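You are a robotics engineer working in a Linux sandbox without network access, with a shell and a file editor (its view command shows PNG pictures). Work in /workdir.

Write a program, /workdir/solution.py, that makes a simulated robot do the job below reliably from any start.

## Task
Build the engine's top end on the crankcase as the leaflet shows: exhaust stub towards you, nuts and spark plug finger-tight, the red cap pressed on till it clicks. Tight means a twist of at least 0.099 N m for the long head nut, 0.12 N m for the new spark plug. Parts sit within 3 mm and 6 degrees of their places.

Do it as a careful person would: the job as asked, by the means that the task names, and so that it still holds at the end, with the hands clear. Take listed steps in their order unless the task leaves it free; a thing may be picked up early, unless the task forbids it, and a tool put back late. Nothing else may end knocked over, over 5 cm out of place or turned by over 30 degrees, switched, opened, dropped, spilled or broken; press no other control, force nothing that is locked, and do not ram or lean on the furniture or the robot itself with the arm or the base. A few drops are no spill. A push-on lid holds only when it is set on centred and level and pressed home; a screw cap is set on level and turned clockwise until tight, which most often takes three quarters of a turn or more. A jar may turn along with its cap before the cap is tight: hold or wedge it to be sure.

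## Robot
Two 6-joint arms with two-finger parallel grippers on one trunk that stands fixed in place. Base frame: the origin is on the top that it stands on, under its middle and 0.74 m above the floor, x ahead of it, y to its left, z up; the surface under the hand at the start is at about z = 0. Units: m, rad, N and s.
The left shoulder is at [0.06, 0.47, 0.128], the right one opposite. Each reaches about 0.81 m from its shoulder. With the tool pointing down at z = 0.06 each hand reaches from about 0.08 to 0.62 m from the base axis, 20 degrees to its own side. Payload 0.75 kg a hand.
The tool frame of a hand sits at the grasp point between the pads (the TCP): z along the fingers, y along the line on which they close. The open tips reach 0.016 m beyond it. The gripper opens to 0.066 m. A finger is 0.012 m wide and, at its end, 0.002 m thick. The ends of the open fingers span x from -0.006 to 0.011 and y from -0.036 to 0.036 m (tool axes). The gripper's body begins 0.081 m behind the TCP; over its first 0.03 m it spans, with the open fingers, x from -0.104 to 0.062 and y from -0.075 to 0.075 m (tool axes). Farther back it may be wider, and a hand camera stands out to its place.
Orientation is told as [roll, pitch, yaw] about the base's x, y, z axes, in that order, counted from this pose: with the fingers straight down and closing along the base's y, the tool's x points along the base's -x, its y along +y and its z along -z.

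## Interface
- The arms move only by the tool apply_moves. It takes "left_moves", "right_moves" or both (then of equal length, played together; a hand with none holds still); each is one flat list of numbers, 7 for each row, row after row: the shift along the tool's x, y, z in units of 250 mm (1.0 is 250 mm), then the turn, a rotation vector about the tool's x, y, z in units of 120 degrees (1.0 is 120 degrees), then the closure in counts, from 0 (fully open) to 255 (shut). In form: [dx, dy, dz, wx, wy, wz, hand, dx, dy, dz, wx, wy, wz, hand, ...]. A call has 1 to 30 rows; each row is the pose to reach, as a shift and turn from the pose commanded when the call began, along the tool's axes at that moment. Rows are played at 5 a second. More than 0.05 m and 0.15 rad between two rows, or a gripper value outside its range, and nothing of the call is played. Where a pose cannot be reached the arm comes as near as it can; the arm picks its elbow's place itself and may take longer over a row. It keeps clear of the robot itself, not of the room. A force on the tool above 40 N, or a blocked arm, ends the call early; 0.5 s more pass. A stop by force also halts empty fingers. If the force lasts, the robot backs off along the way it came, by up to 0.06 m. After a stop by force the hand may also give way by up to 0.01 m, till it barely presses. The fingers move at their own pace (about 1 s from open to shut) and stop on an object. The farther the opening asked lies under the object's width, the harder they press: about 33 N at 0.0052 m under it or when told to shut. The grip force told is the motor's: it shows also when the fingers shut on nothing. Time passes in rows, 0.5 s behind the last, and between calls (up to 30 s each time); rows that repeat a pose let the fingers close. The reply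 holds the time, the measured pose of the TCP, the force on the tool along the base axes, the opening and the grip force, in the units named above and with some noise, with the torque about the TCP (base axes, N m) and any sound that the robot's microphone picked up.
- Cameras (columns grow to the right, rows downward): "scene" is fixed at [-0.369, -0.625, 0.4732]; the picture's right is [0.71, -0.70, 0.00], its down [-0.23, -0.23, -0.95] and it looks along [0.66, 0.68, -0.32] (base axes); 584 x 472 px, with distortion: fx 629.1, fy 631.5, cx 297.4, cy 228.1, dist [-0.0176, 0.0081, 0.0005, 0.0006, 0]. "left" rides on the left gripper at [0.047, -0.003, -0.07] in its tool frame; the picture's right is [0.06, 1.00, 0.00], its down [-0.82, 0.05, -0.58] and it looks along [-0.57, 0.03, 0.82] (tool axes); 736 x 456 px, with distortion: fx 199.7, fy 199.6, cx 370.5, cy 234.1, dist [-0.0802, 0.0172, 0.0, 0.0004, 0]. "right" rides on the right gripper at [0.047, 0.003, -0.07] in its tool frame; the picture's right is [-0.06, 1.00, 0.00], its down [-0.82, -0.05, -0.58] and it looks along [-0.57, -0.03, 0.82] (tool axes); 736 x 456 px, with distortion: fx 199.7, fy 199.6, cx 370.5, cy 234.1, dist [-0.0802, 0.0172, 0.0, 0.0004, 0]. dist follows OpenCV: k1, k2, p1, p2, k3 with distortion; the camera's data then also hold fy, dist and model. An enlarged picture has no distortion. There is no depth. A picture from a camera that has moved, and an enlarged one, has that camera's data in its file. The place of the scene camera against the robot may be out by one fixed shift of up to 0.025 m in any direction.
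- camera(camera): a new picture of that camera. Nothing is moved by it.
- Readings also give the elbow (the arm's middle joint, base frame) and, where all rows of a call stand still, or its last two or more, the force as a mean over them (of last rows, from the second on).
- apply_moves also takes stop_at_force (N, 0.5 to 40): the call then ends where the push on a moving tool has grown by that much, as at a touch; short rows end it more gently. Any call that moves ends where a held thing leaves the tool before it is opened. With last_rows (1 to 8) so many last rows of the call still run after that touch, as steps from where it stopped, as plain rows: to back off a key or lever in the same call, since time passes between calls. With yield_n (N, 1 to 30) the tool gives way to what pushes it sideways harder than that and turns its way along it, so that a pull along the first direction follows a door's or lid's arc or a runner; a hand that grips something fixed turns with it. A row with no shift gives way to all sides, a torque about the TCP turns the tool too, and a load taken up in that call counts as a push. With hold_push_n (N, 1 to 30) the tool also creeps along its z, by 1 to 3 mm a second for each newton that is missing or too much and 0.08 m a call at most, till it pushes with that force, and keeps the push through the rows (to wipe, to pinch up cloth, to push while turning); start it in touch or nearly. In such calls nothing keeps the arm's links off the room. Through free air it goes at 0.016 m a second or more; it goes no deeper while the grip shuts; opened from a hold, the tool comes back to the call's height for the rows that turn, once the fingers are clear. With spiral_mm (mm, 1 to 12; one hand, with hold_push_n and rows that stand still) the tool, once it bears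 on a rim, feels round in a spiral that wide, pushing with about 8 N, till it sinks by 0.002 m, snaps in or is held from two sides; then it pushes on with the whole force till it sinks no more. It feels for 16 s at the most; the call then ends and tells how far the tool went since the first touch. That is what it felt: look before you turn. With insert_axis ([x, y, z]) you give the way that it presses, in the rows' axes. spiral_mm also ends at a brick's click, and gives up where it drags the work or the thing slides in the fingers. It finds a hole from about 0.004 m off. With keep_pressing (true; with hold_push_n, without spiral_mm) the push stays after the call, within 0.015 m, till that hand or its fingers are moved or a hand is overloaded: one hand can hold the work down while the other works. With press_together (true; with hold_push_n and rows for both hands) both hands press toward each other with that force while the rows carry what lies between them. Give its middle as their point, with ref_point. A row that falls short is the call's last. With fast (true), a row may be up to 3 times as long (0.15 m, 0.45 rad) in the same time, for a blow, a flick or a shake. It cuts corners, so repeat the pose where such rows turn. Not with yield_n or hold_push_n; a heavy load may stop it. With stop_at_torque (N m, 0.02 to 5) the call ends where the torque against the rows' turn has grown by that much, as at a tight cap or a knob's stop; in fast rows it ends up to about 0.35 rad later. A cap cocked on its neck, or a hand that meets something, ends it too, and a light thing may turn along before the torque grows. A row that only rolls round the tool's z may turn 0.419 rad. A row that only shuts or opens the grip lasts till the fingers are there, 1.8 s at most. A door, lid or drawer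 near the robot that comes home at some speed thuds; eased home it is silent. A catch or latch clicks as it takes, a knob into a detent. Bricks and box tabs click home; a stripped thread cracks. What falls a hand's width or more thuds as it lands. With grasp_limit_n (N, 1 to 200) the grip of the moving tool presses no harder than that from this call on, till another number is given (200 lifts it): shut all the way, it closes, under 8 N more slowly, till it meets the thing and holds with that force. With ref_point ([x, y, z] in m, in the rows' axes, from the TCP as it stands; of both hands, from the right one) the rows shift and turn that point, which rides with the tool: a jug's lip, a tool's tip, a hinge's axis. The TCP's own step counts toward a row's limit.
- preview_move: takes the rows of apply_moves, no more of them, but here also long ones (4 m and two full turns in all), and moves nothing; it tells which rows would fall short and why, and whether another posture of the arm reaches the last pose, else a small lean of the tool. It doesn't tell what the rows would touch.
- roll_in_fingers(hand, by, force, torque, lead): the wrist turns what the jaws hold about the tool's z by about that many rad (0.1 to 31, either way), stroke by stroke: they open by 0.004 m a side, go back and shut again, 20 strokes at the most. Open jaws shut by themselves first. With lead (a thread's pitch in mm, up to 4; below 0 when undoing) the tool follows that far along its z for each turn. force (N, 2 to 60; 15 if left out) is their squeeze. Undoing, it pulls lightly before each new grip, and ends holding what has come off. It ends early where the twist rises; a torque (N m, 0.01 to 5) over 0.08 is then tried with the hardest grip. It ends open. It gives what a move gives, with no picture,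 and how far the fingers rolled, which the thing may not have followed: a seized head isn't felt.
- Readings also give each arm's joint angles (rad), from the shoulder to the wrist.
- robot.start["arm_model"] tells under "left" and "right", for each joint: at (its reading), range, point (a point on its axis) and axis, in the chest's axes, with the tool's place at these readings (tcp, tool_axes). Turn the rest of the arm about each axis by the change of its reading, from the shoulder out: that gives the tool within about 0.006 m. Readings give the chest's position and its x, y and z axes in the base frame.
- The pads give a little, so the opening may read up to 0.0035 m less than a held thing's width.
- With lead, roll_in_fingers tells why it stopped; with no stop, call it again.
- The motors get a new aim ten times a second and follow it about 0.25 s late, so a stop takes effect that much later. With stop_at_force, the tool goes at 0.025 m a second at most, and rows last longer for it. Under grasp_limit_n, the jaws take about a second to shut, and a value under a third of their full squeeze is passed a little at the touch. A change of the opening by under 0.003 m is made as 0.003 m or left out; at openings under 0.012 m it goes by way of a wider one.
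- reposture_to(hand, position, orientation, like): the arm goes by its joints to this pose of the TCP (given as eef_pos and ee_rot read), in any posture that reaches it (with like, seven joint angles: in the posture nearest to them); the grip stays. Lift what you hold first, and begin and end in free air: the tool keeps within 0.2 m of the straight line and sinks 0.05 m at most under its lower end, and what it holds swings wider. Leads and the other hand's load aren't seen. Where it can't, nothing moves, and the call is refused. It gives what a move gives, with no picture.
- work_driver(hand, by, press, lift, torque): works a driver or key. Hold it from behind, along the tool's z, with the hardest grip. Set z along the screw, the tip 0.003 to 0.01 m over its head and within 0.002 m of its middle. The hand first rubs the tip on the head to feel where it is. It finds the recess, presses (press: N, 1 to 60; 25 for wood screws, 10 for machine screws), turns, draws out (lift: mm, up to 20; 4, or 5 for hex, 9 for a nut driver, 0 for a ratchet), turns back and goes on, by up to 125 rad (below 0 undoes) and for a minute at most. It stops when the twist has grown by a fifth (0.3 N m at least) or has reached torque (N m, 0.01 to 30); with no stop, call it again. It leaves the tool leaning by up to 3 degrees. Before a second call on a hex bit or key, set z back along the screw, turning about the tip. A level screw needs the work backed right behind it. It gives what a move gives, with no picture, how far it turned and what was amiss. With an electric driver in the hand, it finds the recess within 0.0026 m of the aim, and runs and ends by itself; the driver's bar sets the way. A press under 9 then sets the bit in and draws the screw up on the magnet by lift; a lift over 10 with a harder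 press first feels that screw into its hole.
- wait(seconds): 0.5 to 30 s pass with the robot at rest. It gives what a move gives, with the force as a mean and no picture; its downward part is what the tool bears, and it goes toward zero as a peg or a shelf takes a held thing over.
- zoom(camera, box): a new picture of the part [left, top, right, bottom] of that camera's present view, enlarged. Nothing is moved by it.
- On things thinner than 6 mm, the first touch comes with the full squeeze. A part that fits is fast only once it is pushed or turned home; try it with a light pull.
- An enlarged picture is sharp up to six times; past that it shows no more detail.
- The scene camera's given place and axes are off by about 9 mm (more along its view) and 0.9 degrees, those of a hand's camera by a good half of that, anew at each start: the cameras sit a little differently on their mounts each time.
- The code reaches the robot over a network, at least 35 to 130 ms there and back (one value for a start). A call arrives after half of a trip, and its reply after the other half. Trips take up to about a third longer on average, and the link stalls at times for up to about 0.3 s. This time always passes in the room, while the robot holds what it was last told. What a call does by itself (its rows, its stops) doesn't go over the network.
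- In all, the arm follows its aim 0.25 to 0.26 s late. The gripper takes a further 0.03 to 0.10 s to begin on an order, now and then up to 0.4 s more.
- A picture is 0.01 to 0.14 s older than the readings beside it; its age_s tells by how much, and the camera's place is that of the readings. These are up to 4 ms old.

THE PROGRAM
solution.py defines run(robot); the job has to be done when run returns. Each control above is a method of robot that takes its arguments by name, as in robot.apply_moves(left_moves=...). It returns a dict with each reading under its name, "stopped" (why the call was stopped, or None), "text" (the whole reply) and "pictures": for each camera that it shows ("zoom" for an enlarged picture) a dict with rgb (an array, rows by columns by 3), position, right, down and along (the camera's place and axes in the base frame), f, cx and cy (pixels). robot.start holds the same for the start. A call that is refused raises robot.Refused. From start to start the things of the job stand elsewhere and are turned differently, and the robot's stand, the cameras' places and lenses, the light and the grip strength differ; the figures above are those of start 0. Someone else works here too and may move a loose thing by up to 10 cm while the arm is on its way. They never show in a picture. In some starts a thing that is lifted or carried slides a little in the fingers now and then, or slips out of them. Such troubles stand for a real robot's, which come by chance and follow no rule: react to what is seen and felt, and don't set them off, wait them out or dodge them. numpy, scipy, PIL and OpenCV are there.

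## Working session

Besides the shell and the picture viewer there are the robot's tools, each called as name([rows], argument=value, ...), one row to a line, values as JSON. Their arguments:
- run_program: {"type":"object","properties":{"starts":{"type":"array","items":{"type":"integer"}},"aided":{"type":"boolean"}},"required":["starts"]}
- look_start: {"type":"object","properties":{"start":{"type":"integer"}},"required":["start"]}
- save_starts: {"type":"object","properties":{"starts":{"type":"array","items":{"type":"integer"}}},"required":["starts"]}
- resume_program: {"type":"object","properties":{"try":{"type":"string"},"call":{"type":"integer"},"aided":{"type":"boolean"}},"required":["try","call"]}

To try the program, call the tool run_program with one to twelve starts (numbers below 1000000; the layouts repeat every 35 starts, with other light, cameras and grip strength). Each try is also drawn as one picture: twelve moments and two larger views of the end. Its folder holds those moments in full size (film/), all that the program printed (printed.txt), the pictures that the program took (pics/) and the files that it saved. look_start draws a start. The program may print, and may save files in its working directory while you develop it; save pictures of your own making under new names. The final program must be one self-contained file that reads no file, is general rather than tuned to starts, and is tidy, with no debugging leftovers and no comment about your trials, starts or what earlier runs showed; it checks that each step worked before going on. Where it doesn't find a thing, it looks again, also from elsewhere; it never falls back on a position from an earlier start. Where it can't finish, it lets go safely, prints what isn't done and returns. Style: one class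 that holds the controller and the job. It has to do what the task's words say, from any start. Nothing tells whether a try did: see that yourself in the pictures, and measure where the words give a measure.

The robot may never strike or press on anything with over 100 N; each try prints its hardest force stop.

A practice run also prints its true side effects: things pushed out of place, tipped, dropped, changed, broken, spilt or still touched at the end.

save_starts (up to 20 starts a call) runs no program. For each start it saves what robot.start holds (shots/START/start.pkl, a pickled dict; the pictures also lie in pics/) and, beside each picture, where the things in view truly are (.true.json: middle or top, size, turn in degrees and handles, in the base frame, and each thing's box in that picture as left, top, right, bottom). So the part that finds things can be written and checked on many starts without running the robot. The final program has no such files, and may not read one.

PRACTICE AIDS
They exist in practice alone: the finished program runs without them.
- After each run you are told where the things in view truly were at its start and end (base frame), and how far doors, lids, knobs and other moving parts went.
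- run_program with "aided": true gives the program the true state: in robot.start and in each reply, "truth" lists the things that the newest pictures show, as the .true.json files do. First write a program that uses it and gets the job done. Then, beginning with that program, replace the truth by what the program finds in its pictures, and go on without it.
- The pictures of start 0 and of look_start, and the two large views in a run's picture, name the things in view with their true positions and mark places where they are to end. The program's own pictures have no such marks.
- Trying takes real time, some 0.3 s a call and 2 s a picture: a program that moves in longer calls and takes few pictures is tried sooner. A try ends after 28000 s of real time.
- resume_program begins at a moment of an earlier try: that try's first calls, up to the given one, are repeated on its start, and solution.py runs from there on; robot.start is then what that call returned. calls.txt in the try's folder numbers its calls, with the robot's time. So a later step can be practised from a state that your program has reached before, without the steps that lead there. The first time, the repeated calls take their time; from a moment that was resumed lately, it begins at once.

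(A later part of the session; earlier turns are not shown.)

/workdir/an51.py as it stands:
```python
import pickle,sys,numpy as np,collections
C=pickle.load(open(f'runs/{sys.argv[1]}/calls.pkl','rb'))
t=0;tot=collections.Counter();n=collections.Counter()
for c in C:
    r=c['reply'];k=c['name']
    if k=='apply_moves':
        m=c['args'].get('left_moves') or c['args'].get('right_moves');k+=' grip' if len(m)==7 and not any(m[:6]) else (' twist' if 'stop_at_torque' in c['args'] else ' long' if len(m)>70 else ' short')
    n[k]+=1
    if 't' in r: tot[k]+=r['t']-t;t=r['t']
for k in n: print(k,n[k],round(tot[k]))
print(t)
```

```bash
cd /workdir; cat src/f_chart.py
```

```text
    # ---- finding the things ----

    @staticmethod
    def unblocked(picture, blockers):
        """A mask of the pixels that show neither the fingers nor anything high of the blockers."""
        mask = np.ones(picture.rgb.shape[:2], np.uint8)
        clouds = [carry(finger.pose, FINGER_BALLS[:, :3]) for finger in picture.fingers]
        for cloud in clouds + [carry(item.pose, solid) for item in blockers for solid in item.shape.solids]:
            ahead = cloud[unit(cloud - picture.pose[:3, 3]) @ picture.pose[:3, 2] > 0.2]
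            if len(ahead) > 2 and cloud[:, 2].max() > 9.5 * MM:
                cv2.fillConvexPoly(mask, cv2.convexHull(project(picture, ahead).astype(np.int32)), 0)
        return cv2.erode(mask, np.ones((3, 3), np.uint8))

    def chart(self, pictures, cell, height, blockers=()):
        """The bench from above: the cells' places, the logarithm of their colour over the bench's, and their edges' run."""
        x, y = np.meshgrid(np.arange(*BENCH_AREA[:2], cell), np.arange(*BENCH_AREA[2:], cell), indexing="ij")
        grid = np.stack([x, y, np.full(x.shape, height)], -1).astype(np.float32)
        total, weights = np.zeros(grid.shape, np.float32), np.full(x.shape, 1e-7, np.float32)
        for picture in pictures:
            clear = self.unblocked(picture, blockers)
            level = np.log(picture.rgb.astype(np.float32) + 6)
            bench = self.bench_mask(picture) & (clear > 0)
            if bench.sum() < 500:
                continue
            part = np.s_[:, slice(*np.searchsorted(y[0], picture.pose[1, 3] + np.array([-0.3, 0.3])))]
            rays = grid[part] - picture.pose[:3, 3].astype(np.float32)
            distance = np.linalg.norm(rays, axis=-1)
            pixels = project(picture, grid[part])
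            weight = sample(clear, pixels) * (rays @ picture.pose[:3, 2] > 0.4 * distance)
            weight = cv2.erode(weight.astype(np.float32), np.ones((3, 3))) * (rays[..., 2] / distance) ** 16 * (0.3 / distance) ** 2
            total[part] += sample(level - np.median(level[bench][::7], 0), pixels) * weight[..., None]
            weights[part] += weight
        colours, seen = total / weights[..., None], cv2.erode(np.float32(weights > 1e-4), np.ones((3, 3)))
        smooth = cv2.GaussianBlur(colours, (0, 0), 0.7)
        doubled = ((np.gradient(smooth, axis=0) + 1j * np.gradient(smooth, axis=1)) ** 2).sum(-1) * seen
        doubled /= np.abs(doubled) + 0.02
        return Record(grid=grid, cell=cell, colours=colours, seen=seen,
                      edges=cv2.GaussianBlur(np.float32(np.stack([doubled.real, doubled.imag], -1)), (0, 0), 0.7))

    @staticmethod
    def best_views(pictures, point, count):
        """The pictures that show a point most nearly from above."""
        def merit(picture):
            eye, pixel = picture.pose[:3, 3], project(picture, point)
            if (pixel < 25).any() or (pixel > picture.size - 25).any() or unit(point - eye) @ picture.pose[:3, 2] < 0.4:
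                return 0.0
            covered = any(hidden_by(finger, eye, point[None], 5 * MM)[0] for finger in picture.fingers)
            return 0.0 if covered else unit(eye - point)[2] ** 3 * picture.fx / np.linalg.norm(eye - point)
        return [picture for picture in sorted(pictures, key=merit, reverse=True)[:count] if merit(picture) > 0]

    @staticmethod
    def matches(chart, field, stencil, yaws, count, apart):
        """The places and turns at which a stencil (a function of the turn) best matches a field of the chart."""
        best, best_yaw = np.full(field.shape[:2], -1.0, np.float32), np.zeros(field.shape[:2])
        for yaw in yaws:
            template = stencil(yaw)
            half = len(template) // 2
            match = cv2.matchTemplate(cv2.copyMakeBorder(field, *[half] * 4, cv2.BORDER_CONSTANT), template, cv2.TM_CCORR)
            best_yaw[match > best] = yaw
            best = np.maximum(best, match)
        found = []
        for _ in range(count):
            i, j = np.unravel_index(best.argmax(), best.shape)
            found.append((best[i, j], chart.grid[i, j, :2].astype(float), best_yaw[i, j]))
            cv2.circle(best, (int(j), int(i)), int(apart / chart.cell), -1.0, -1)
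        return found

    def outline_matches(self, kind, chart, count):
        """Where a large thing's edges best match those of the chart."""
        height, depth, alike = LARGE[kind]
        edges = SHAPES[kind].edges
        edges = edges[(np.abs(edges[:, 2] / MM - height) < depth + 0.1) & (edges[:, 6] == 0)]
        half = int(np.linalg.norm(edges[:, :2], axis=1).max() / chart.cell) + 2

        def stencil(yaw):
            rows, columns = np.rint(edges[:, :3] @ about_z(yaw).T / chart.cell).astype(int).T[:2] + half
            across = 2 * (np.arctan2(edges[:, 4], edges[:, 3]) + yaw) + np.pi
            template = np.zeros((2 * half + 1, 2 * half + 1, 2), np.float32)
            np.add.at(template, (rows, columns), np.c_[np.cos(across), np.sin(across)] / len(edges))
            return template

        return self.matches(chart, chart.edges, stencil, np.arange(0, 2 * np.pi / alike, min(0.07, 2.0 / half)), count, 0.04)

    @staticmethod
    def draw(canvas, item, corner, cell, value, solids=slice(None)):
        """Paints a thing, as seen from above, on a chart's field."""
        for solid in item.shape.solids[solids]:
            spots = (carry(item.pose, solid)[:, 1::-1] - corner[1::-1]) / cell
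            cv2.fillConvexPoly(canvas, cv2.convexHull(np.rint(spots * 16).astype(np.int32)), value, shift=4)
        return canvas

    def patch_matches(self, kind, lying, chart, field, count):
        """Where a small thing's outline is best filled by a field of the chart, with nothing round it."""
        half = int((SHAPES[kind].radius + 5 * MM) / chart.cell)

        def stencil(yaw):
            item = thing(kind, frame(axes=about_z(yaw) @ about_y(lying * np.pi / 2)) @ frame(-SHAPES[kind].middle))
            inside = self.draw(np.zeros((2 * half + 1,) * 2, np.float32), item, np.full(2, -half * chart.cell), chart.cell, 1.0)
            around = cv2.dilate(inside, np.ones((7, 7))) - cv2.dilate(inside, np.ones((3, 3)))
            return inside / inside.sum() - around / around.sum()

        yaws = np.arange(0, np.pi * (1 + (kind == "plug")), np.pi / 18) if lying else [0.0]
        return self.matches(chart, field, stencil, yaws, count, 0.014)

    def ground(self, points):
        """The height of the bench, the crankcase's plate or the board under the points."""
        heights = np.zeros(len(points))
        for item in self.things:
            if item.kind in ("crankcase", "board"):
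                extent = item.shape.solids[0].max(0)
                heights[(np.abs(carry(inverse(item.pose), points)[:, :2]) < extent[:2]).all(1)] = extent[2]
        return heights

    def resting(self, kind, place, yaw, lying=False, roll=0.0):
        """A small thing as it comes to rest with its middle over a place."""
        edges, options = SHAPES[kind].edges, []
        for pitch in np.radians(np.arange(-30, 31, 2) if lying else [0]):
            pose = frame([*place, 0], about_z(yaw) @ about_y(lying * np.pi / 2 + pitch) @ about_z(roll)) @ frame(-SHAPES[kind].middle)
            points = carry(pose, edges[:, :3])
            lift = (self.ground(points) - points[:, 2] + lying * np.abs(edges[:, 6])).max()
            weight = carry(pose, SHAPES[kind].middle * (0.75 if kind == "plug" else 1))[2]
            options.append((lift + weight + 4 * MM * abs(pitch), shifted(pose, lift * UP)))
        return thing(kind, min(options, key=lambda option: option[0])[1])

    @staticmethod
    def play_of(item, shift):
        """How far a resting thing may be off, given how far its place may be."""
        if is_askew(item):
            return freedom([shift] * 3, [1.5 * shift] * 3)
        if is_upright(item):
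            return freedom([shift, shift, min(shift, 1)], [0, 0, 0 if item.kind in ("dowel", "washer", "cap") else 1.5 * shift])
        axis = item.pose[:3, 2]
        level = unit(np.cross(UP, axis))
        leaning = 1 + 2 * (abs(axis[2]) > 0.05)
        return freedom([shift, shift, min(shift, 1)], [2 * leaning * (item.kind in ("nut", "plug")), leaning, 2 * shift],
                       np.c_[axis, level, np.cross(axis, level)])

    def best_fit(self, rivals, pictures, shift=3):
        """Of several guesses at a thing, the one that the pictures bear out best."""
        views = self.best_views(pictures, middle_of(rivals[0]), 3)
        for item in rivals:
            others = [other for other in self.things if np.linalg.norm(middle_of(other) - middle_of(item)) < other.shape.radius + 0.1]
            item.support = self.fit(item, views, self.play_of(item, shift), 2 * shift * MM, others) if views else 0.3
        return max(rivals, key=lambda item: item.support)

    def find_fixtures(self, pictures):
        """Finds the crankcase and the leaflet, which stay where they are."""
        self.things = self.things[:3]
        for kind in ("leaflet", "crankcase"):
            _, place, yaw = self.outline_matches(kind, self.chart(pictures, 2 * MM, LARGE[kind][0] * MM), 1)[0]
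            self.things.append(thing(kind, frame([*place, 0], about_z(yaw + np.pi * (np.cos(yaw) < 0))), fixed=True))
        self.engine = self.things[-1]
        support = self.fit(self.engine, self.best_views(pictures, middle_of(self.engine), 6), freedom([3, 3, 0], [0, 0, 3]), 6 * MM)
        self.note("engine", support, self.engine.pose[:3, 3], self.engine.pose[1, 0])
        if support < 0.3:
            raise Trouble("the crankcase was not found")

    def is_taken(self, item):
        """Whether a thing would lie in another one."""
        middle = middle_of(item)
        return any(distance_to(other, middle[None])[0] < (-3 * MM if other.kind == "board" else 3 * MM) for other in self.things)

    def stub_likeness(self, barrel, pictures):
        """How much the place of the exhaust stub has the colour of the barrel's top."""
        stub = carry(barrel.pose, np.array([(x, y, 45) for x in (-52, -58, -64) for y in (-6, 0, 6)]) * MM)
        top = carry(barrel.pose, np.c_[circle(30), np.full(75, 70)] * MM)
        likeness = [0.0]
        for picture in self.best_views(pictures, stub[4], 4):
            shown = ~hidden_by(thing("barrel", barrel.pose @ frame(axes=about_z(np.pi))), picture.pose[:3, 3], stub)
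            if shown.any():
                tints = [self.tint(sample(picture.rgb, project(picture, points)[None]))[0] for points in (stub[shown], top)]
                likeness += [*np.exp(-np.sum((tints[0] - np.median(tints[1], 0)) ** 2, -1) / 0.15 ** 2)]
        return np.mean(likeness)

    def has_own_colour(self, item, pictures):
        """Whether a gasket is seen to be copper or grey, as its kind is; the other things need no such test."""
        if "gasket" not in item.kind:
            return True
        band = carry(item.pose, np.c_[circle(27), np.full(67, 2)] * MM)
        warmth = []
        for picture in self.best_views(pictures, middle_of(item), 3):
            tints = self.tint(sample(picture.rgb, project(picture, band)[None]))[0] - self.arms[picture.hand].bench_tint
            warmth += [*tints @ [1, -1]]
        self.note("warmth", item.kind, np.median(warmth or [0]))
        return bool(warmth) and (np.median(warmth) > 0.45) == (item.kind == "head gasket")

    def find_level(self, kind, pictures):
        """A large thing that stands level on the bench, the board or its holder, or None."""
        raised = 15 * MM * ("gasket" in kind)
        chart = self.chart(pictures, 2 * MM, LARGE[kind][0] * MM + raised, self.things)
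        for match, place, yaw in self.outline_matches(kind, chart, 3):
            yaws = yaw + np.arange(0, 2 * np.pi, {"board": np.pi, "barrel": np.pi / 2}.get(kind, 2 * np.pi))
            feet = {raised, self.ground(np.array([[*place, 0]]))[0] * (kind != "board")}
            rivals = [thing(kind, frame([*place, foot], about_z(turned))) for turned in yaws for foot in feet]
            if match < 0.3 or self.is_taken(rivals[0]):
                continue
            item = self.best_fit(rivals, pictures)
            if kind == "barrel":
                self.note("stub", [(round(rival.support, 2), round(self.stub_likeness(rival, pictures), 2)) for rival in rivals])
                item = max(rivals, key=lambda rival: rival.support + 0.3 * self.stub_likeness(rival, pictures))
            self.note(kind, round(match, 2), round(item.support, 2), item.pose[:3, 3])
            if item.support > 0.25 and self.has_own_colour(item, pictures):
                return item
        return None

    def unexplained_edges(self, picture):
        """The run of those edges in a picture that belong to no known thing, as complex numbers of twice their angle."""
        smooth = cv2.GaussianBlur(np.log(picture.rgb.astype(np.float32) + 14), (0, 0), 1.2)
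        doubled = ((np.gradient(smooth, axis=1) + 1j * np.gradient(smooth, axis=0)) ** 2).sum(-1)
        doubled /= np.abs(doubled) + 0.003
        mask = self.unblocked(picture, [item for item in self.things if item.shape.height > 0.19 or item.kind == "arm base"])
        for item in self.things:
            if len(item.shape.edges):
                for pixel in project(picture, self.visible_edges(item, picture, self.near(item, picture), 0)[0]):
                    cv2.circle(mask, pixel.astype(int), 3, 0, -1)
        parts = cv2.GaussianBlur(np.float32(np.stack([doubled.real, doubled.imag], -1) * mask[..., None]), (0, 0), 2.5)
        return np.pad(parts[1:-1, 1:-1], ((1, 1), (1, 1), (0, 0))) @ np.complex64([1, 1j])

    @staticmethod
    def edge_merits(edges, places, turns, pictures, fields):
        """How well edge points, put in each of many poses, run along the edges of the pictures."""
        total, count = np.zeros(len(places)), np.zeros(len(places))
        ends = np.float32(np.r_[edges[:, :3], edges[:, :3] + MM * edges[:, 3:6]].T)
        for picture, field in zip(pictures, fields):
            lens = np.float32([[picture.fx, 0, picture.cx], [0, picture.fy, picture.cy], [0, 0, 1]] @ picture.pose[:3, :3].T)
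            seen = ((lens @ turns).reshape(-1, 3) @ ends).reshape(len(places), 3, -1)
            seen += ((places - np.float32(picture.pose[:3, 3])) @ lens.T)[..., None]
            spots, ahead = np.split((seen[:, 0] + 1j * seen[:, 1]) / np.maximum(seen[:, 2], 1e-3), 2, 1)
            columns, rows = np.clip(spots.real, 0, field.shape[1] - 1), np.clip(spots.imag, 0, field.shape[0] - 1)
            found, run = field[(rows + 0.5).astype(int), (columns + 0.5).astype(int)], (ahead - spots) ** 2
            total -= ((found * run.conj()).real / (np.abs(run) + 0.1)).sum(1)
            count += (found != 0).sum(1)
        return total / (count + len(edges))

    def tumbles(self, kind, place, count):
        """Random places and turns in which a thing may have come to rest after a fall over a place."""
        form, dice = SHAPES[kind], self.dice
        tilts = dice.uniform(0, 1, count) ** 1.5 * np.pi / 2
        turns = Rotation.from_euler("ZYZ", np.c_[dice.uniform(0, 2 * np.pi, count), tilts, dice.uniform(0, 2 * np.pi, count)]).as_matrix()
        middles = np.c_[dice.normal(place[:2], 0.06, (count, 2)), np.zeros(count)]
        tops = np.zeros(count)
        for item in self.things:
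            top = carry(item.pose, item.shape.points)[:, 2].max()
            if top < 0.25:
                tops = np.maximum(tops, top * (np.linalg.norm(middles - middle_of(item) * [1, 1, 0], axis=1) < 0.1))
        places = middles - turns @ form.middle
        places[:, 2] = tops * np.maximum(dice.uniform(-0.5, 1.05, count), 0) - (turns[:, 2] @ form.points[::23].T).min(1)
        return np.float32(places), np.float32(turns)

    def find_fallen(self, kind, place, pictures):
        """A large thing in whatever pose it has come to rest after a fall over a place, or None."""
        pictures = sorted(pictures, key=lambda picture: np.linalg.norm(picture.pose[:2, 3] - place[:2]))[:7]
        fields = [self.unexplained_edges(picture) for picture in pictures]
        edges = SHAPES[kind].edges[SHAPES[kind].edges[:, 6] == 0]
        edges = edges[np.linspace(0, len(edges) - 1, 48).astype(int)]

        def fittest(places, turns, each):
            merits = np.concatenate([self.edge_merits(edges, places[k:k + 2000], turns[k:k + 2000], pictures, fields)
                                     for k in range(0, len(places), 2000)])
            order = np.argsort(-merits)[:20 * each]
            cells = np.rint(np.c_[places[order] / 0.015, turns[order, :, 2] / 0.35])
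            order = order[np.sort(np.unique(cells, axis=0, return_index=True)[1])[:each]]
            return places[order], turns[order]

        places, turns = map(np.concatenate, zip(*[fittest(*self.tumbles(kind, place, 50000), 150) for _ in range(12)]))
        for spread, kept in ((5, 400), (3, 150), (2, 40), (1, 12)):
            copies = 90000 // len(places) if spread > 2 else 200
            jolts = self.dice.normal(0, spread, (copies * len(places), 6)) * [0.7 * MM, 0.7 * MM, 1.3 * MM, 0.03, 0.03, 0.025]
            jolts[::copies] = 0
            places, turns = fittest(np.float32(np.repeat(places, copies, 0) + jolts[:, :3]),
                                    np.float32(Rotation.from_rotvec(jolts[:, 3:]).as_matrix() @ np.repeat(turns, copies, 0)), kept)
        rivals = [thing(kind, frame(at, Rotation.from_matrix(axes).as_matrix())) for at, axes in zip(places, turns)]
        for item in rivals:
            item.support = self.fit(item, pictures, freedom([2] * 3, [3] * 3), 4 * MM, self.things)
        self.note("fallen", [(round(item.support, 2), *middle_of(item).round(3), item.pose[2, 2].round(2)) for item in rivals[:6]])
        for item in sorted(rivals, key=lambda item: -item.support):
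            edges = carry(item.pose, item.shape.edges[:, :3])
            depths = np.min([edges[:, 2]] + [distance_to(other, edges) for other in self.things], 0)
            if item.support > 0.25 and np.mean(depths < -4 * MM) < 0.06 and self.has_own_colour(item, pictures):
                return item
        return None

    def find_large(self, kind, pictures):
        item = self.find_level(kind, pictures)
        if self.fallen is not None and self.fallen.kind == kind:
            askew = self.find_fallen(kind, middle_of(self.fallen), pictures)
            if askew is not None and (item is None or askew.support > item.support + 0.06):
                item = askew
        if item is not None:
            self.things.append(item)
            if "gasket" in kind and item.pose[2, 3] > 12 * MM and not is_askew(item):
                holders = [thing("holder", item.pose @ frame(-15 * MM * UP, about_z(yaw))) for yaw in (0, np.pi / 2)]
                self.things.append(self.best_fit(holders, pictures, 1))

    def oddness(self, chart):
        """How much each cell's colour differs from that of the bench, board or plate round it."""
        levels = self.ground(chart.grid.reshape(-1, 3)).reshape(chart.seen.shape)
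        odd = np.zeros(chart.colours.shape, np.float32)
        for level in np.unique(levels):
            inner = (cv2.erode(np.uint8(levels == level), np.ones((3, 3) if level else (7, 7), np.uint8)) * chart.seen) > 0
            if inner.any():
                usual = np.median(chart.colours[inner], 0)
                plain = np.float32(inner & ((chart.colours - usual).std(-1) < 0.08))[..., None]
                local = cv2.blur((chart.colours - usual) * plain, (25, 25)) / (cv2.blur(plain, (25, 25))[..., None] + 0.02)
                odd[inner] = (chart.colours - usual - local)[inner]
        return odd

    def covered(self, chart):
        """The chart's cells that are unseen or show a thing already found."""
        known = 1 - chart.seen
        for item in self.things:
            self.draw(known, item, chart.grid[0, 0], chart.cell, 1.0, slice(item.kind in ("crankcase", "board"), None))
        return cv2.dilate(known, np.ones((3, 3))) > 0

    def find_foreign(self, chart, odd):
        """Takes whatever else is large for an obstacle, and for a tall one where it stands as far back as the leaflet."""
        marked = np.uint8(((odd.std(-1) > 0.07) | (odd.mean(-1) > 0.5)) & (odd.mean(-1) > -0.4) & ~self.covered(chart))
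        marked = cv2.morphologyEx(cv2.morphologyEx(marked, cv2.MORPH_CLOSE, np.ones((3, 3))), cv2.MORPH_OPEN, np.ones((9, 9)))
        count, labels = cv2.connectedComponents(marked)
        for label in range(1, count):
            cells = np.ascontiguousarray(chart.grid[labels == label][:, :2] / MM, np.float32)
            outline = cv2.convexHull(cells)[:, 0]
            if 1400 < len(cells) > 0.5 * cv2.contourArea(outline):
                self.things.append(thing("foreign", frame(), shape([prism(outline, 0, 200 if cells[:, 0].min() > 450 else 30)])))

    @staticmethod
    def without_streaks(field):
        """A field less all in it that is longer than a dowel."""
        streaks = []
        for angle in BEARINGS[:12]:
            reach = np.rint(12 * np.array([np.cos(angle), np.sin(angle)])).astype(int)
            streaks.append(cv2.morphologyEx(field, cv2.MORPH_OPEN, cv2.line(np.zeros((25, 25), np.uint8), 12 - reach, 12 + reach, 1)))
        return field - np.max(streaks, 0)

    def stances(self, kind, place, yaw, lying):
        """The ways in which a small thing may rest at a place, along a line or upright."""
        if not lying:
            return [self.resting(kind, place, yaw + turned) for turned in (0, np.pi / 6)[:1 + (kind in ("nut", "plug"))]]
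        return [self.resting(kind, place, yaw + turned, True, np.pi / 2) for turned in (0, np.pi)[:1 + (kind in ("plug", "cap"))]]

    def find_small(self, kind, count, pictures, chart, odd):
        """Adds the likeliest things of a kind to the known ones, and keeps the next likeliest as spares."""
        tint = chart.colours[..., ::2] - chart.colours[..., 1:2]
        if kind == "dowel":
            field = self.without_streaks(np.maximum(-odd.mean(-1), 0)) / 0.55
        elif kind in ("nut", "plug"):
            field = 1.5 - np.linalg.norm(tint - STEEL_TINT, axis=-1) / 0.14
        else:
            field = 2 * tint[..., 0] - 1.6 if kind == "cap" else odd.std(-1) / 0.12
        field = np.float32(np.where(self.covered(chart), 0.1 if kind == "dowel" else 0.3, np.clip(field, 0, 1)))
        guesses = [(0.5, [thing(kind, board.pose @ frame(np.array([*peg, 19]) * MM))])
                   for board in self.things if board.kind == "board" and kind == "washer" for peg in PEGS]
        for lying in (False, True)[:1 + (kind != "washer")]:
            guesses += [(match, self.stances(kind, place, yaw, lying))
                        for match, place, yaw in self.patch_matches(kind, lying, chart, field, count + 4) if match > 0.2]
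        found = []
        for match, rivals in guesses:
            found.append(self.best_fit(rivals, pictures))
            found[-1].merit = found[-1].support + 0.5 * match - 0.15 * (is_upright(found[-1]) and kind in ("plug", "cap"))
        for item in sorted(found, key=lambda item: -item.merit):
            if not self.is_taken(item):
                (self.things if count > 0 else self.spares).append(item)
                self.note("  found", kind, count, round(item.merit, 2), round(item.support, 2), is_upright(item), middle_of(item))
                count -= 1

    def hover_over(self, place, hands=None):
        """Brings a camera as nearly over a place as one can get; tells whose it is."""
        place = np.array(place[:2], float)
        for hand in hands or sorted(SIDE, key=lambda hand: -SIDE[hand] * place[1]):
            for back in np.arange(0, 0.16, 0.03):
                station, options = place + back * unit([0.25, 0.2 * SIDE[hand]] - place), []
                for height in (0.31, 0.35):
                    for azimuth in np.arange(0, 2 * np.pi, np.pi / 8):
                        axes = about_z(azimuth) @ about_y(0.87) @ POINT_DOWN
                        q = self.reach(hand, frame([*station, height] - axes @ self.arms[hand].mount[:3, 3], axes))
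                        if q is not None and self.gaps(hand, q, FULL_OPENING).min() > 2.5 * TRAVEL_GAP:
                            options.append((np.abs(q - self.told_joints(hand)).sum() + 50 * height, q))
                if options:
                    self.set_opening(hand, FULL_OPENING)
                    self.travel(hand, min(options, key=lambda option: option[0])[1])
                    return hand
        raise Trouble("no camera gets over a place on the bench")

    def look_down(self, hand):
        """An enlarged picture of the bench round the place under a camera."""
        view = self.view(hand)
        corner = np.clip(project(view, view.pose[:3, 3] - UP) - view.size * [0.25, 0.29], 0, view.size / 2)
        return self.picture(hand, [*corner, *(corner + view.size / 2)])

    def inspect_bench(self, shift=(0, 0)):
        return [self.look_down(self.hover_over(np.add(shift, (x, y)), [hand]))
                for hand, rows in (("left", (0.49, 0.33, 0.17)), ("right", (-0.33, -0.16, 0.01)))
                for k, y in enumerate(rows) for x in (0.12, 0.29, 0.46)[::(-1) ** k]]

    def take_stock(self, pictures=None):
        """Finds all loose things anew, and last of its size one that has fallen."""
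        pictures = pictures or self.inspect_bench(self.dice.uniform(-0.04, 0.04, 2))
        if self.fallen is not None:
            pictures += [self.look_down(self.hover_over(middle_of(self.fallen)[:2] + aside)) for aside in circle(0.075)[::5]]
        self.things, self.spares = [item for item in self.things if item.fixed], []
        wanted = {kind: count - sum(item.kind == kind for item in self.things) for kind, count in STOCK.items()}
        for kind in sorted(STOCK, key=lambda kind: self.fallen is not None and self.fallen.kind == kind):
            if wanted[kind] and kind in LARGE:
                self.find_large(kind, pictures)
        chart = self.chart(pictures, 1 * MM, 9 * MM, [item for item in self.things if item.kind != "board"])
        odd = self.oddness(chart)
        self.find_foreign(chart, odd)
        for kind in STOCK:
            if wanted[kind] and kind not in LARGE:
                self.find_small(kind, wanted[kind], pictures, chart, odd)

    def forget(self, item):
        self.things = [other for other in self.things if other is not item]

    def examine(self, item):
        """A thing as a close look from above shows it, or None where it is not there."""
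        place = middle_of(item)
        hand = self.hover_over(place)
        picture = self.close_up(hand, carry(item.pose, item.shape.points), 12 * MM)
        self.forget(item)
        rivals = [item]
        if item.kind in RODS and item.kind != "washer":
            yaw = np.arctan2(item.pose[1, 2], item.pose[0, 2])
            rivals += self.stances(item.kind, place[:2], yaw, False)
            for turned in np.arange(0, np.pi, np.pi / 6) if item.kind == "dowel" else [0] * (not is_upright(item)):
                rivals += self.stances(item.kind, place[:2], yaw + turned, True)
            if item.kind in ("nut", "plug"):
                rivals += [thing(item.kind, pose) for pose in turned_about(item.pose, 18)[1:3]]
        poses = [rival.pose for rival in rivals]
        best = self.best_fit(rivals, [picture], 2)
        if best.support < 0.3:
            best = self.best_fit([thing(item.kind, pose) for pose in poses], [picture], 4)
        best.merit = item.merit
        self.note("examine", item.kind, [round(rival.support, 2) for rival in rivals], is_upright(best), middle_of(best))
        self.show(picture, [best])
        if best.support < 0.3:
            return None
        self.things.append(best)
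        return best

    def trust(self, item):
        """How well a thing was seen, less the times that it could not be taken up there."""
        return item.merit - 0.25 * sum(np.linalg.norm(middle_of(item) - place) < 0.012 for place in self.doubts)

    def locate(self, kind):
        """A loose thing of a kind, seen just now from close by."""
        for attempt in range(4):
            if attempt:
                self.take_stock()
            loose = [item for item in self.things + self.spares if item.kind == kind and not item.fixed]
            for item in sorted(loose, key=self.trust, reverse=True)[:5 if attempt else 1]:
                self.spares = [other for other in self.spares if other is not item]
                found = self.examine(item)
                if found is not None:
                    return found
        raise Trouble(f"no loose {kind} was found")
```

```bash
cd /workdir; cat src/c_arm.py src/e_sight.py; sed -n 150,243p src/b_shapes.py
```

```text
class EngineBuilder:
    """The controller of the two arms and the job that they do."""

    def __init__(self, robot):
        self.robot = robot
        self.reading = robot.start
        self.arms = {}
        for hand in SIDE:
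            told = self.told_pose(hand)
            shot = robot.start["pictures"][hand]
            self.arms[hand] = Record(aim=told, closure=0, errors=np.zeros(len(ERROR_SPREAD)), held=None, grip=None,
                                     lag=np.zeros((2, 6)), lens=self.lens_of(shot),
                                     mount=inverse(told) @ self.told_camera(shot))
        self.things = [thing("mast", frame(), fixed=True)]
        self.things += [thing("arm base", frame(shoulder_of(hand) * [1, 1, 0]), fixed=True) for hand in SIDE]
        self.engine = None
        self.spares = []
        self.doubts = []
        self.trying, self.failed = [], []
        self.slipped = self.fallen = None
        self.heard = ""
        self.dice = np.random.default_rng(0)

    def note(self, *words):
        pass

    # ---- readings and the arms' own errors ----

    def told_pose(self, hand):
        axes = Rotation.from_euler("xyz", self.reading[hand + "_ee_rot"]).as_matrix() @ POINT_DOWN
        return frame(self.reading[hand + "_eef_pos"], axes)

    @staticmethod
    def told_camera(shot):
        axes = np.array([shot["right"], shot["down"], shot["along"]], float).T
        return frame(shot["position"], Rotation.from_matrix(axes).as_matrix())

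    @staticmethod
    def joint_signs(hand):
        return np.array([-SIDE[hand], 1, 1, -SIDE[hand], 1, -SIDE[hand]])

    def told_joints(self, hand):
        return np.delete(self.reading[hand + "_joint angles"], 2) * self.joint_signs(hand)

    def joint_errors(self, hand, q, errors=None):
        """What the joints truly stand off their readings: fixed offsets, and sag under the arm's weight."""
        errors = self.arms[hand].errors if errors is None else errors
        pose, elbow, wrist = linkage(hand, q)
        out = np.array([np.cos(q[0]), np.sin(q[0]), 0])
        bend = np.zeros(6)
        bend[1] = errors[12] * ((wrist - shoulder_of(hand)) @ out - 0.4) / 0.4
        bend[2] = errors[13] * ((wrist - elbow) @ out - 0.28) / 0.28
        bend[4] = errors[14] * (about_z(q[0]) @ about_y(q[1] + q[2]) @ about_z(q[3]))[:, 1] @ np.cross(UP, pose[:3, 2])
        return errors[:6] + bend

    def footing(self, hand, errors=None):
        """How the arm's base is shifted and tilted."""
        errors = self.arms[hand].errors if errors is None else errors
        return frame(shoulder_of(hand) + errors[15:18], turn([*errors[18:20], 0])) @ frame(-shoulder_of(hand))

    def true_tool(self, hand, q, errors=None):
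        return self.footing(hand, errors) @ tool_at(hand, q + self.joint_errors(hand, q, errors))

    def true_camera(self, hand, q, errors=None):
        errors = self.arms[hand].errors if errors is None else errors
        return self.true_tool(hand, q, errors) @ nudged(self.arms[hand].mount, errors[6:12])

    def tool(self, hand):
        """Where the tool truly is."""
        return self.true_tool(hand, self.told_joints(hand))

    def joints_for(self, hand, pose):
        """The joint readings at which the tool truly has this pose."""
        q = joints_at(hand, inverse(self.footing(hand)) @ pose)
        return q - self.joint_errors(hand, q - self.arms[hand].errors[:6])

    # ---- moving ----

    def order(self, control, **arguments):
        self.reading = control(**arguments)
        self.heard += str(self.reading.get("heard") or "")

    def play(self, hand, path, **options):
        """Plays joint readings as rows; tells why the arm was stopped, or None."""
        arm = self.arms[hand]
        poses = [tool_at(hand, q) for q in path]
        for first in range(0, len(poses), 30):
            rows = []
            for pose in poses[first:first + 30]:
                step = inverse(arm.aim) @ pose
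                rows += [*step[:3, 3] / 0.25, *turn_of(step[:3, :3]) / np.radians(120), arm.closure]
            self.order(self.robot.apply_moves, **{hand + "_moves": [float(v) for v in rows]}, **options)
            arm.aim = pose
            if self.reading["stopped"]:
                arm.aim = tool_at(hand, self.aim_for(hand, self.told_joints(hand), 0))
                self.note("stopped", hand, self.reading["stopped"])
                return self.reading["stopped"]
            if "out of reach" in self.reading["text"]:
                self.note("OUT OF REACH", path[-1])
                self.anchor(hand, self.aim_for(hand, self.told_joints(hand), 0))
                return "out of reach"
        return None

    def anchor(self, hand, q):
        """Sends an arm to joint readings in absolute terms, so that its commanded pose is known again."""
        pose = tool_at(hand, q)
        like = np.insert(q * self.joint_signs(hand), 2, 0.0)
        angles = Rotation.from_matrix(pose[:3, :3] @ POINT_DOWN).as_euler("xyz")
        self.order(self.robot.reposture_to, hand=hand, position=pose[:3, 3].tolist(), orientation=angles.tolist(), like=like.tolist())
        self.arms[hand].aim = pose

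    def rows_along(self, hand, corners, pace=1.0):
        """Joint readings from the present aim through the corners, spaced so that each makes one row."""
        last = joints_at(hand, self.arms[hand].aim)
        rows = []
        for corner in corners:
            count = 1
            while True:
                leg = [last + (corner - last) * k / count for k in range(count + 1)]
                poses = [tool_at(hand, q) for q in leg]
                steps = np.array([step_between(a, b) for a, b in zip(poses, poses[1:])])
                excess = max(np.linalg.norm(steps[:, :3], axis=1).max() / 0.046,
                             np.linalg.norm(steps[:, 3:], axis=1).max() / 0.14,
                             np.abs(corner - last).max() / count / 0.2) / pace
                if excess <= 1:
                    break
                count = max(count + 1, int(count * excess))
            rows += leg[1:]
            last = corner
        return rows

    # ---- pictures ----

    @staticmethod
    def lens_of(shot):
        height, width = np.shape(shot["rgb"])[:2]
        return dict(fx=shot["f"], fy=shot.get("fy", shot["f"]), cx=shot["cx"], cy=shot["cy"], dist=shot.get("dist"),
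                    size=np.array([width, height]))

    def picture(self, hand, box=None):
        if box is None:
            shot = self.robot.camera(camera=hand)["pictures"][hand]
        else:
            shot = self.robot.zoom(camera=hand, box=[int(round(v)) for v in box])["pictures"]["zoom"]
        q = self.told_joints(hand)
        return Record(rgb=np.asarray(shot["rgb"], np.uint8), hand=hand, joints=q, pose=self.true_camera(hand, q),
                      fingers=fingers_of(self.tool(hand), self.opening(hand) + 4 * MM * (self.arms[hand].held is not None)),
                      **self.lens_of(shot))

    def view(self, hand, q=None):
        """What a hand's camera would see at the joint readings q, or sees now."""
        return Record(pose=self.true_camera(hand, self.told_joints(hand) if q is None else q), **self.arms[hand].lens)

    def close_up(self, hand, points, margin):
        """An enlarged picture that shows the points and a margin round them."""
        view = self.view(hand)
        pixels = project(view, np.reshape(points, (-1, 1, 3)) + margin * np.r_[view.pose[:3, :2].T, -view.pose[:3, :2].T])
        pixels = np.clip(pixels.reshape(-1, 2), 0, view.size)
        share = np.clip((np.ptp(pixels, axis=0) / view.size).max(), 1 / 6, 1)
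        corner = np.clip((pixels.min(0) + pixels.max(0)) / 2 - share * view.size / 2, 0, (1 - share) * view.size)
        return self.picture(hand, [*corner, *(corner + share * view.size)])

    # ---- fitting a thing's edges to pictures ----

    @staticmethod
    def visible_edges(item, picture, others, reach):
        """The edge points that a picture shows of a thing, with their directions along and across."""
        eye, edges = picture.pose[:3, 3], item.shape.edges
        places, along, radius = carry(item.pose, edges[:, :3]), edges[:, 3:6] @ item.pose[:3, :3].T, edges[:, 6:]
        towards = eye - places
        towards -= along * (towards * along).sum(1, keepdims=True)
        share = np.minimum(np.abs(radius) / np.linalg.norm(towards, axis=1, keepdims=True), 1)
        places = places + np.abs(radius) * share * unit(towards) + radius * np.sqrt(1 - share ** 2) * np.cross(along, unit(towards))
        rays = unit(places - eye)
        pixels = project(picture, places)
        across = np.cross(rays, along)
        shown = ((pixels > 4).all(1) & (pixels < picture.size - 4).all(1) & (rays @ picture.pose[:3, 2] > 0.4)
                 & (np.linalg.norm(across, axis=1) > 0.15))
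        blockers = [(item, -0.3 * MM)] + [(finger, 0.5 * MM) for finger in picture.fingers]
        for blocker, growth in blockers + [(other, min(reach / 3, 1.0 * MM)) for other in others]:
            shown[shown] = ~hidden_by(blocker, eye, places[shown] - rays[shown] * max(0, 3 * growth), growth)
        return places[shown], along[shown], unit(across[shown])

    @staticmethod
    def edge_peaks(picture, places, along, across, offsets):
        """How clear an edge lies at each offset across each edge point, and its exact offset."""
        step = offsets[1] - offsets[0]
        pixel = np.median((places - picture.pose[:3, 3]) @ picture.pose[:3, 2]) / picture.fx
        span = max(step, 1.1 * pixel, 0.14 * MM)
        spots = places[:, None] + across[:, None] * offsets[:, None]
        pixels = [project(picture, spots + sign * span * across[:, None] + slide * span * along[:, None])
                  for sign in (1, -1) for slide in (-1.2, 1.2)]
        low = np.clip(np.min(pixels, (0, 1, 2)) - 8, 0, picture.size - 2).astype(int)
        high = np.clip(np.max(pixels, (0, 1, 2)) + 8, low + 2, picture.size).astype(int)
        patch = np.log(picture.rgb[low[1]:high[1], low[0]:high[0]].astype(np.float32) + 14)
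        patch = cv2.GaussianBlur(patch, (0, 0), 0.6 * span / pixel)
        a, b, c, d = (sample(patch, p - low, cv2.BORDER_REPLICATE) for p in pixels)
        change = (a + b - c - d) / 2
        contrast = np.sqrt(change.mean(-1) ** 2 + 5 * change.var(-1))
        before, after = np.roll(contrast, 1, 1), np.roll(contrast, -1, 1)
        peak = (contrast > before) & (contrast >= after)
        peak[:, [0, -1]] = False
        exact = offsets + step * np.clip(peak_offset(before, contrast, after), -0.5, 0.5)
        return peak * contrast ** 2 / (contrast ** 2 + 0.09 ** 2), exact, pixel

    def fit(self, item, pictures, play, reach, others=()):
        """Moves a thing, within its play, onto the edges in the pictures; tells what share of its own they bear out."""
        start, middle = item.pose, middle_of(item)
        amounts = np.zeros(play.shape[1])
        trials = np.random.default_rng(0).uniform(-1, 1, (1500, len(amounts)))
        trials *= np.linspace(0, 1, len(trials))[:, None] ** 0.25
        support = 0.0
        for reach in (reach, *np.geomspace(reach, 1.2 * MM, 2 + int(np.log2(reach / MM)))):
            offsets = np.linspace(-reach, reach, 33)
            found = []
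            for picture in pictures:
                places, along, across = self.visible_edges(item, picture, others, reach)
                if len(places) > 3:
                    strength, exact, pixel = self.edge_peaks(picture, places, along, across, offsets)
                    slopes = np.c_[across, np.cross(places - middle_of(item), across)] @ play
                    found.append((strength, exact, slopes, np.full((len(places), 1), max(reach / 8, 0.2 * MM, 0.5 * pixel))))
            if not found:
                return 0.0
            strength, exact, slopes, width = (np.concatenate(part) for part in zip(*found))
            change = np.zeros(len(amounts))
            if reach > 2 * MM:
                table = cv2.GaussianBlur(strength.astype(np.float32), (13, 1), 1.8)
                table = np.pad(table - table.mean(1, keepdims=True), ((0, 0), (1, 1)))[::1 + len(table) // 400]
                steps = trials * np.minimum(2.5, 0.5 * reach / (slopes.std(0) + np.abs(slopes.mean(0)) + 1e-9))
                columns = np.rint(slopes[::1 + len(slopes) // 400] @ steps.T * 16 / reach).astype(int) + 17
                merit = np.take_along_axis(table, np.clip(columns, 0, 34), 1).mean(0)
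                change = steps[np.argmax(merit - 0.0015 * ((amounts + steps) ** 2).sum(1))]
            for _ in range(5):
                miss = exact - (slopes @ change)[:, None]
                likely = strength * np.exp(-0.5 * (miss / width) ** 2)
                weight = likely / (likely.sum(1, keepdims=True) + 0.15) / (3 * width) ** 2
                normal = slopes.T @ (slopes * weight.sum(1, keepdims=True)) + np.eye(len(amounts))
                change = change + np.linalg.solve(normal, slopes.T @ (weight * miss).sum(1) - amounts - change)
            amounts += change
            item.pose = nudged(frame(middle), play @ amounts) @ frame(-middle) @ start
            support = likely.max(1).sum() / max(len(likely), 0.25 * len(item.shape.edges) * len(pictures))
        return support

# Where the fingers take the round things: the height on the thing, how far beyond the TCP, and the width there.
RODS = {"dowel": (10, 12, 10), "washer": (1.5, 13.5, 16), "nut": (17.5, 10, 13), "plug": (42, 10, 11), "cap": (25, 9, 20)}
HEXAGONS = {"nut": RODS["nut"], "plug": (26.5, 11, 21)}
SLANTS = (0, -15, 15, -35, 35, -45, 45, -55, 55)
SLANTS_LYING = [sign * tilt for tilt in (35, 55, 75, 90, 105, 125, 145) for sign in (1, -1)]
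# How each part goes on: its turns that are alike, the fingers' slants on it, the heights at which it meets the engine,
# and how far below each it surely is on.
FITTINGS = {kind: Record(alike=alike, tilts=tilts, entries=np.array(entries) * MM, enough=enough * MM) for kind, alike, tilts, entries, enough in [
    ("dowel", 24, SLANTS[:3], [STUD_TOP], 4.5), ("base gasket", 4, SLANTS, [STUD_TOP], 4.5),
    ("barrel", 1, (0, -10, 10, -18, 18), [STUD_TOP], 4.5), ("head gasket", 4, SLANTS, [STUD_TOP, 146.5], 4),
    ("head", 2, SLANTS[:5], [STUD_TOP], 4.5), ("washer", 24, SLANTS[:5], [STUD_TOP], 4.5), ("nut", 12, (0, -12, 12), [STUD_TOP], 3),
    ("plug", 12, SLANTS[:1], [171], 3), ("cap", 24, SLANTS, [227.5], 12)]}
# The opening and the forces with which the fingertips press a part home.
PRESSINGS = {"dowel": (6, (18, 25, 32)), "barrel": (56, (15, 28)), "head": (21, (15, 28)), "cap": (0, (22, 30, 38))}
TORQUES = {"nut": 0.099, "plug": 0.12}
# The leaflet's steps: the part, its seat in the crankcase's frame, and how far above that the fingers leave it.
STEPS = ([("dowel", (*at, DECK - 7), 39) for at in DOWEL_STUDS] + [("base gasket", (0, 0, DECK), 55), ("barrel", (0, 0, 69.5), 0)]
         + [("dowel", (*at, 132.5), 14) for at in DOWEL_STUDS] + [("head gasket", (0, 0, 139.3), 1.5), ("head", (0, 0, 141.3), 0)]
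         + [("washer", (*at, 159.3), 5) for at in STUDS] + [("nut", (*at, 162.3), 6) for at in STUDS]
         + [("plug", (0, 0, 158.7), 0), ("cap", (0, 0, 197.7), 0)])


def finger_section(back):
    """The least and the greatest x, and the y beyond the pad, of a finger so many millimetres behind its tip."""
    wedge = min(back, 60)
    return -0.5 - 0.49 * wedge, 7.5 + 0.38 * wedge, 0.1 * wedge, 2 + 0.46 * wedge


def finger_shape():
    corners = np.array([(x, y, 16 - back) for back in (0, 60, 90)
                        for x in finger_section(back)[:2] for y in finger_section(back)[2:]])
    normals = unit([(-1, 0, 0.49), (1, 0, 0.38), (0, -1, -0.1), (0, 1, 0.46), (0, 0, 1), (0, 0, -1), (1, 0, 0), (0, 1, 0)])
    return shape([corners], normals=normals)


def hand_balls():
    """Balls (x, y, z, radius) that cover one finger, and the rest of the hand."""
    finger = []
    for back in (0, 4, 9, 15, 22, 30, 39, 49, 60, 72, 84):
        x0, x1, y0, y1 = finger_section(back)
        finger += [(x, y, 16 - back, 0.04 * back)
                   for x, y in polygon([(x0, y0), (x1, y0), (x1, y1), (x0, y1)], 4 + back / 8)]
    body = [(x, y, -86, 17) for x in (-10, 10) for y in range(-70, 71, 14)]
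    body += [(x, y, z, 26) for x in (-100, -75) for y in (-12, 12) for z in (-116, -122)]
    body += [(48, 0, -82, 16), (32, 0, -88, 14), (-45, 0, -120, 22)] + [(0, 0, z, 48) for z in range(-130, -221, -30)]
    return np.array(finger) * MM, np.array(body) * MM


FINGER = finger_shape()
FINGER_BALLS, BODY_BALLS = hand_balls()


def thing(kind, pose, form=None, fixed=False):
    return Record(kind=kind, pose=pose, shape=form or SHAPES[kind], fixed=fixed, support=0.0, merit=0.0)


def is_upright(item):
    return item.pose[2, 2] > 0.7


def is_askew(item):
    """Whether a large thing is tilted or lies on top of something."""
    return item.kind in LARGE and (item.pose[2, 2] < 0.9999 or item.pose[2, 3] > 0.02)


def turned_about(pose, count):
    return [pose @ frame(axes=about_z(2 * np.pi * k / count)) for k in range(count)]


def middle_of(item):
    return carry(item.pose, item.shape.middle)


def distance_to(item, points):
    """About how far the points lie outside a thing; never more than in truth."""
    heights = carry(inverse(item.pose), points) @ item.shape.normals.T
    return np.min([(heights - offsets).max(-1) for offsets in item.shape.offsets], 0)


def hidden_by(item, eye, points, growth=-0.3 * MM):
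    """Which points the thing hides from the eye."""
    local = inverse(item.pose)
    room = item.shape.offsets + growth - carry(local, eye) @ item.shape.normals.T
    rates = ((points - eye) @ local[:3, :3].T @ item.shape.normals.T)[:, None]
    times = room / np.where(np.abs(rates) < 1e-9, 1e-9, rates)
    entry, leave = np.where(rates <= -1e-9, times, 0).max(-1), np.where(rates > -1e-9, times, 1).min(-1)
    return (entry < leave).any(-1)


def fingers_of(tool, opening):
    mirror = np.diag([1.0, -1.0, 1.0, 1.0])
    return [thing("finger", tool @ side @ frame([0, opening / 2, 0]), FINGER) for side in (np.eye(4), mirror)]
```

```bash
cd /workdir; python an51.py 027_start0 | head -20; for s in 19 24 20 27; do echo == $s; grep -v "settled\|found\|look\|studs" runs/030_start$s/log.txt | tail -22 | cut -c1-200 | grep -v "^ *\^\|^    " | tail -14; done
```

```text
apply_moves long 192 797
apply_moves short 368 624
camera 31 0
reposture_to 723 777
zoom 379 0
apply_moves grip 228 298
apply_moves twist 80 383
2878.1
== 19
[103 p48] CHECKPOINT ready call 103
[103 p48] ==== STEP 0 flat
[106 p49] examine base gasket [0.82] True [0.1553 0.2946 0.0158]
[106 p49] plan base gasket left 2.53 304 [-1.19 -0.06  2.39 -0.04  1.09 -0.03] [-1.2   0.53  1.04  0.22  1.5   1.94]
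[117 p52] closed 0.0156 [-0.6  0.4 -0.1  3.5  4.6  0.4]
[119 p53] GOT 0 0
[119 p53] Traceback (most recent call last):
  File "/workdir/drop.py", line 22, in experiment
  File "/workdir/core.py", line 1703, in put_back
  File "/workdir/core.py", line 1688, in set_down
  File "/workdir/core.py", line 1313, in free_air_over
core.Trouble: the left arm has no way up from a place

[120 p53] done
== 24
[103 p48] base gasket 0.64 0.73 [0.2017 0.2049 0.0144]
[103 p48] warmth base gasket 0.0774366557598114
[103 p48] CHECKPOINT ready call 103
[103 p48] ==== STEP 0 bench
[106 p49] examine head [0.69] True [0.1248 0.0194 0.0162]
[106 p49] plan head right 1.11 24 [1.42 0.58 1.36 0.03 1.22 1.47] [ 1.07  0.51  0.97  0.03  1.68 -2.09]
[117 p52] closed 0.0316 [ 0.4  0.5  0.7  2.9  3.3 -3.2]
[119 p53] GOT 0 0
[119 p53] Traceback (most recent call last):
  File "/workdir/drop.py", line 27, in experiment
  File "/workdir/core.py", line 1313, in free_air_over
core.Trouble: the right arm has no way up from a place

[120 p53] done
== 20
[323 p132] base gasket 0.68 0.74 [0.2245 0.2434 0.0135]
[323 p132] warmth base gasket 0.04877902567386627
[323 p132] fallen [(0.44, 0.307, -0.173, 0.015, 0.34), (0.45, 0.315, -0.169, 0.025, 0.35), (0.46, 0.311, -0.172, 0.017, 0.34), (0.46, 0.329, 0.001, 0.055, 0.54), (0.47, 0.299, -0.17, 0.024, 0.35), (0.
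[323 p132] warmth head gasket 0.9169297367334366
[326 p133] examine head gasket [0.67] False [0.3297 0.0018 0.0572]
[326 p133] plan head gasket left 4.65 292 [-0.7   0.92  0.99 -1.01  1.5   1.49] [-1.1   0.65  0.8   0.    1.69 -1.08]
[337 p136] closed 0.016 [ 0.2 -0.1 -0.3  2.6 -0.3 -6.9]
[339 p137] GOT 3 0
[339 p137] Traceback (most recent call last):
  File "/workdir/drop.py", line 27, in experiment
  File "/workdir/core.py", line 1313, in free_air_over
core.Trouble: the left arm has no way up from a place

[340 p137] done
== 27
[103 p48] ==== STEP 0 engine
[106 p49] examine head [0.69] True [0.1799 0.2668 0.0159]
[106 p49] plan head left 0.7 22 [-1.02 -0.15  2.44 -0.02  0.87 -0.17] [-1.02  0.38  1.19 -0.02  1.59 -1.03]
[117 p52] closed 0.0316 [ 0.6 -0.4  0.3  3.1 -2.7 -0.2]
[119 p53] GOT 0 0
[120 p53] stopped left stopped in row 4 (left hand): the held thing left the tool; the commanded pose is now the measured one
[121 p53] Traceback (most recent call last):
  File "/workdir/drop.py", line 27, in experiment
  File "/workdir/core.py", line 1385, in travel
  File "/workdir/core.py", line 1375, in move
  File "/workdir/core.py", line 1600, in check_hold
core.Trouble: the head slipped out of the fingers

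[122 p53] done
```

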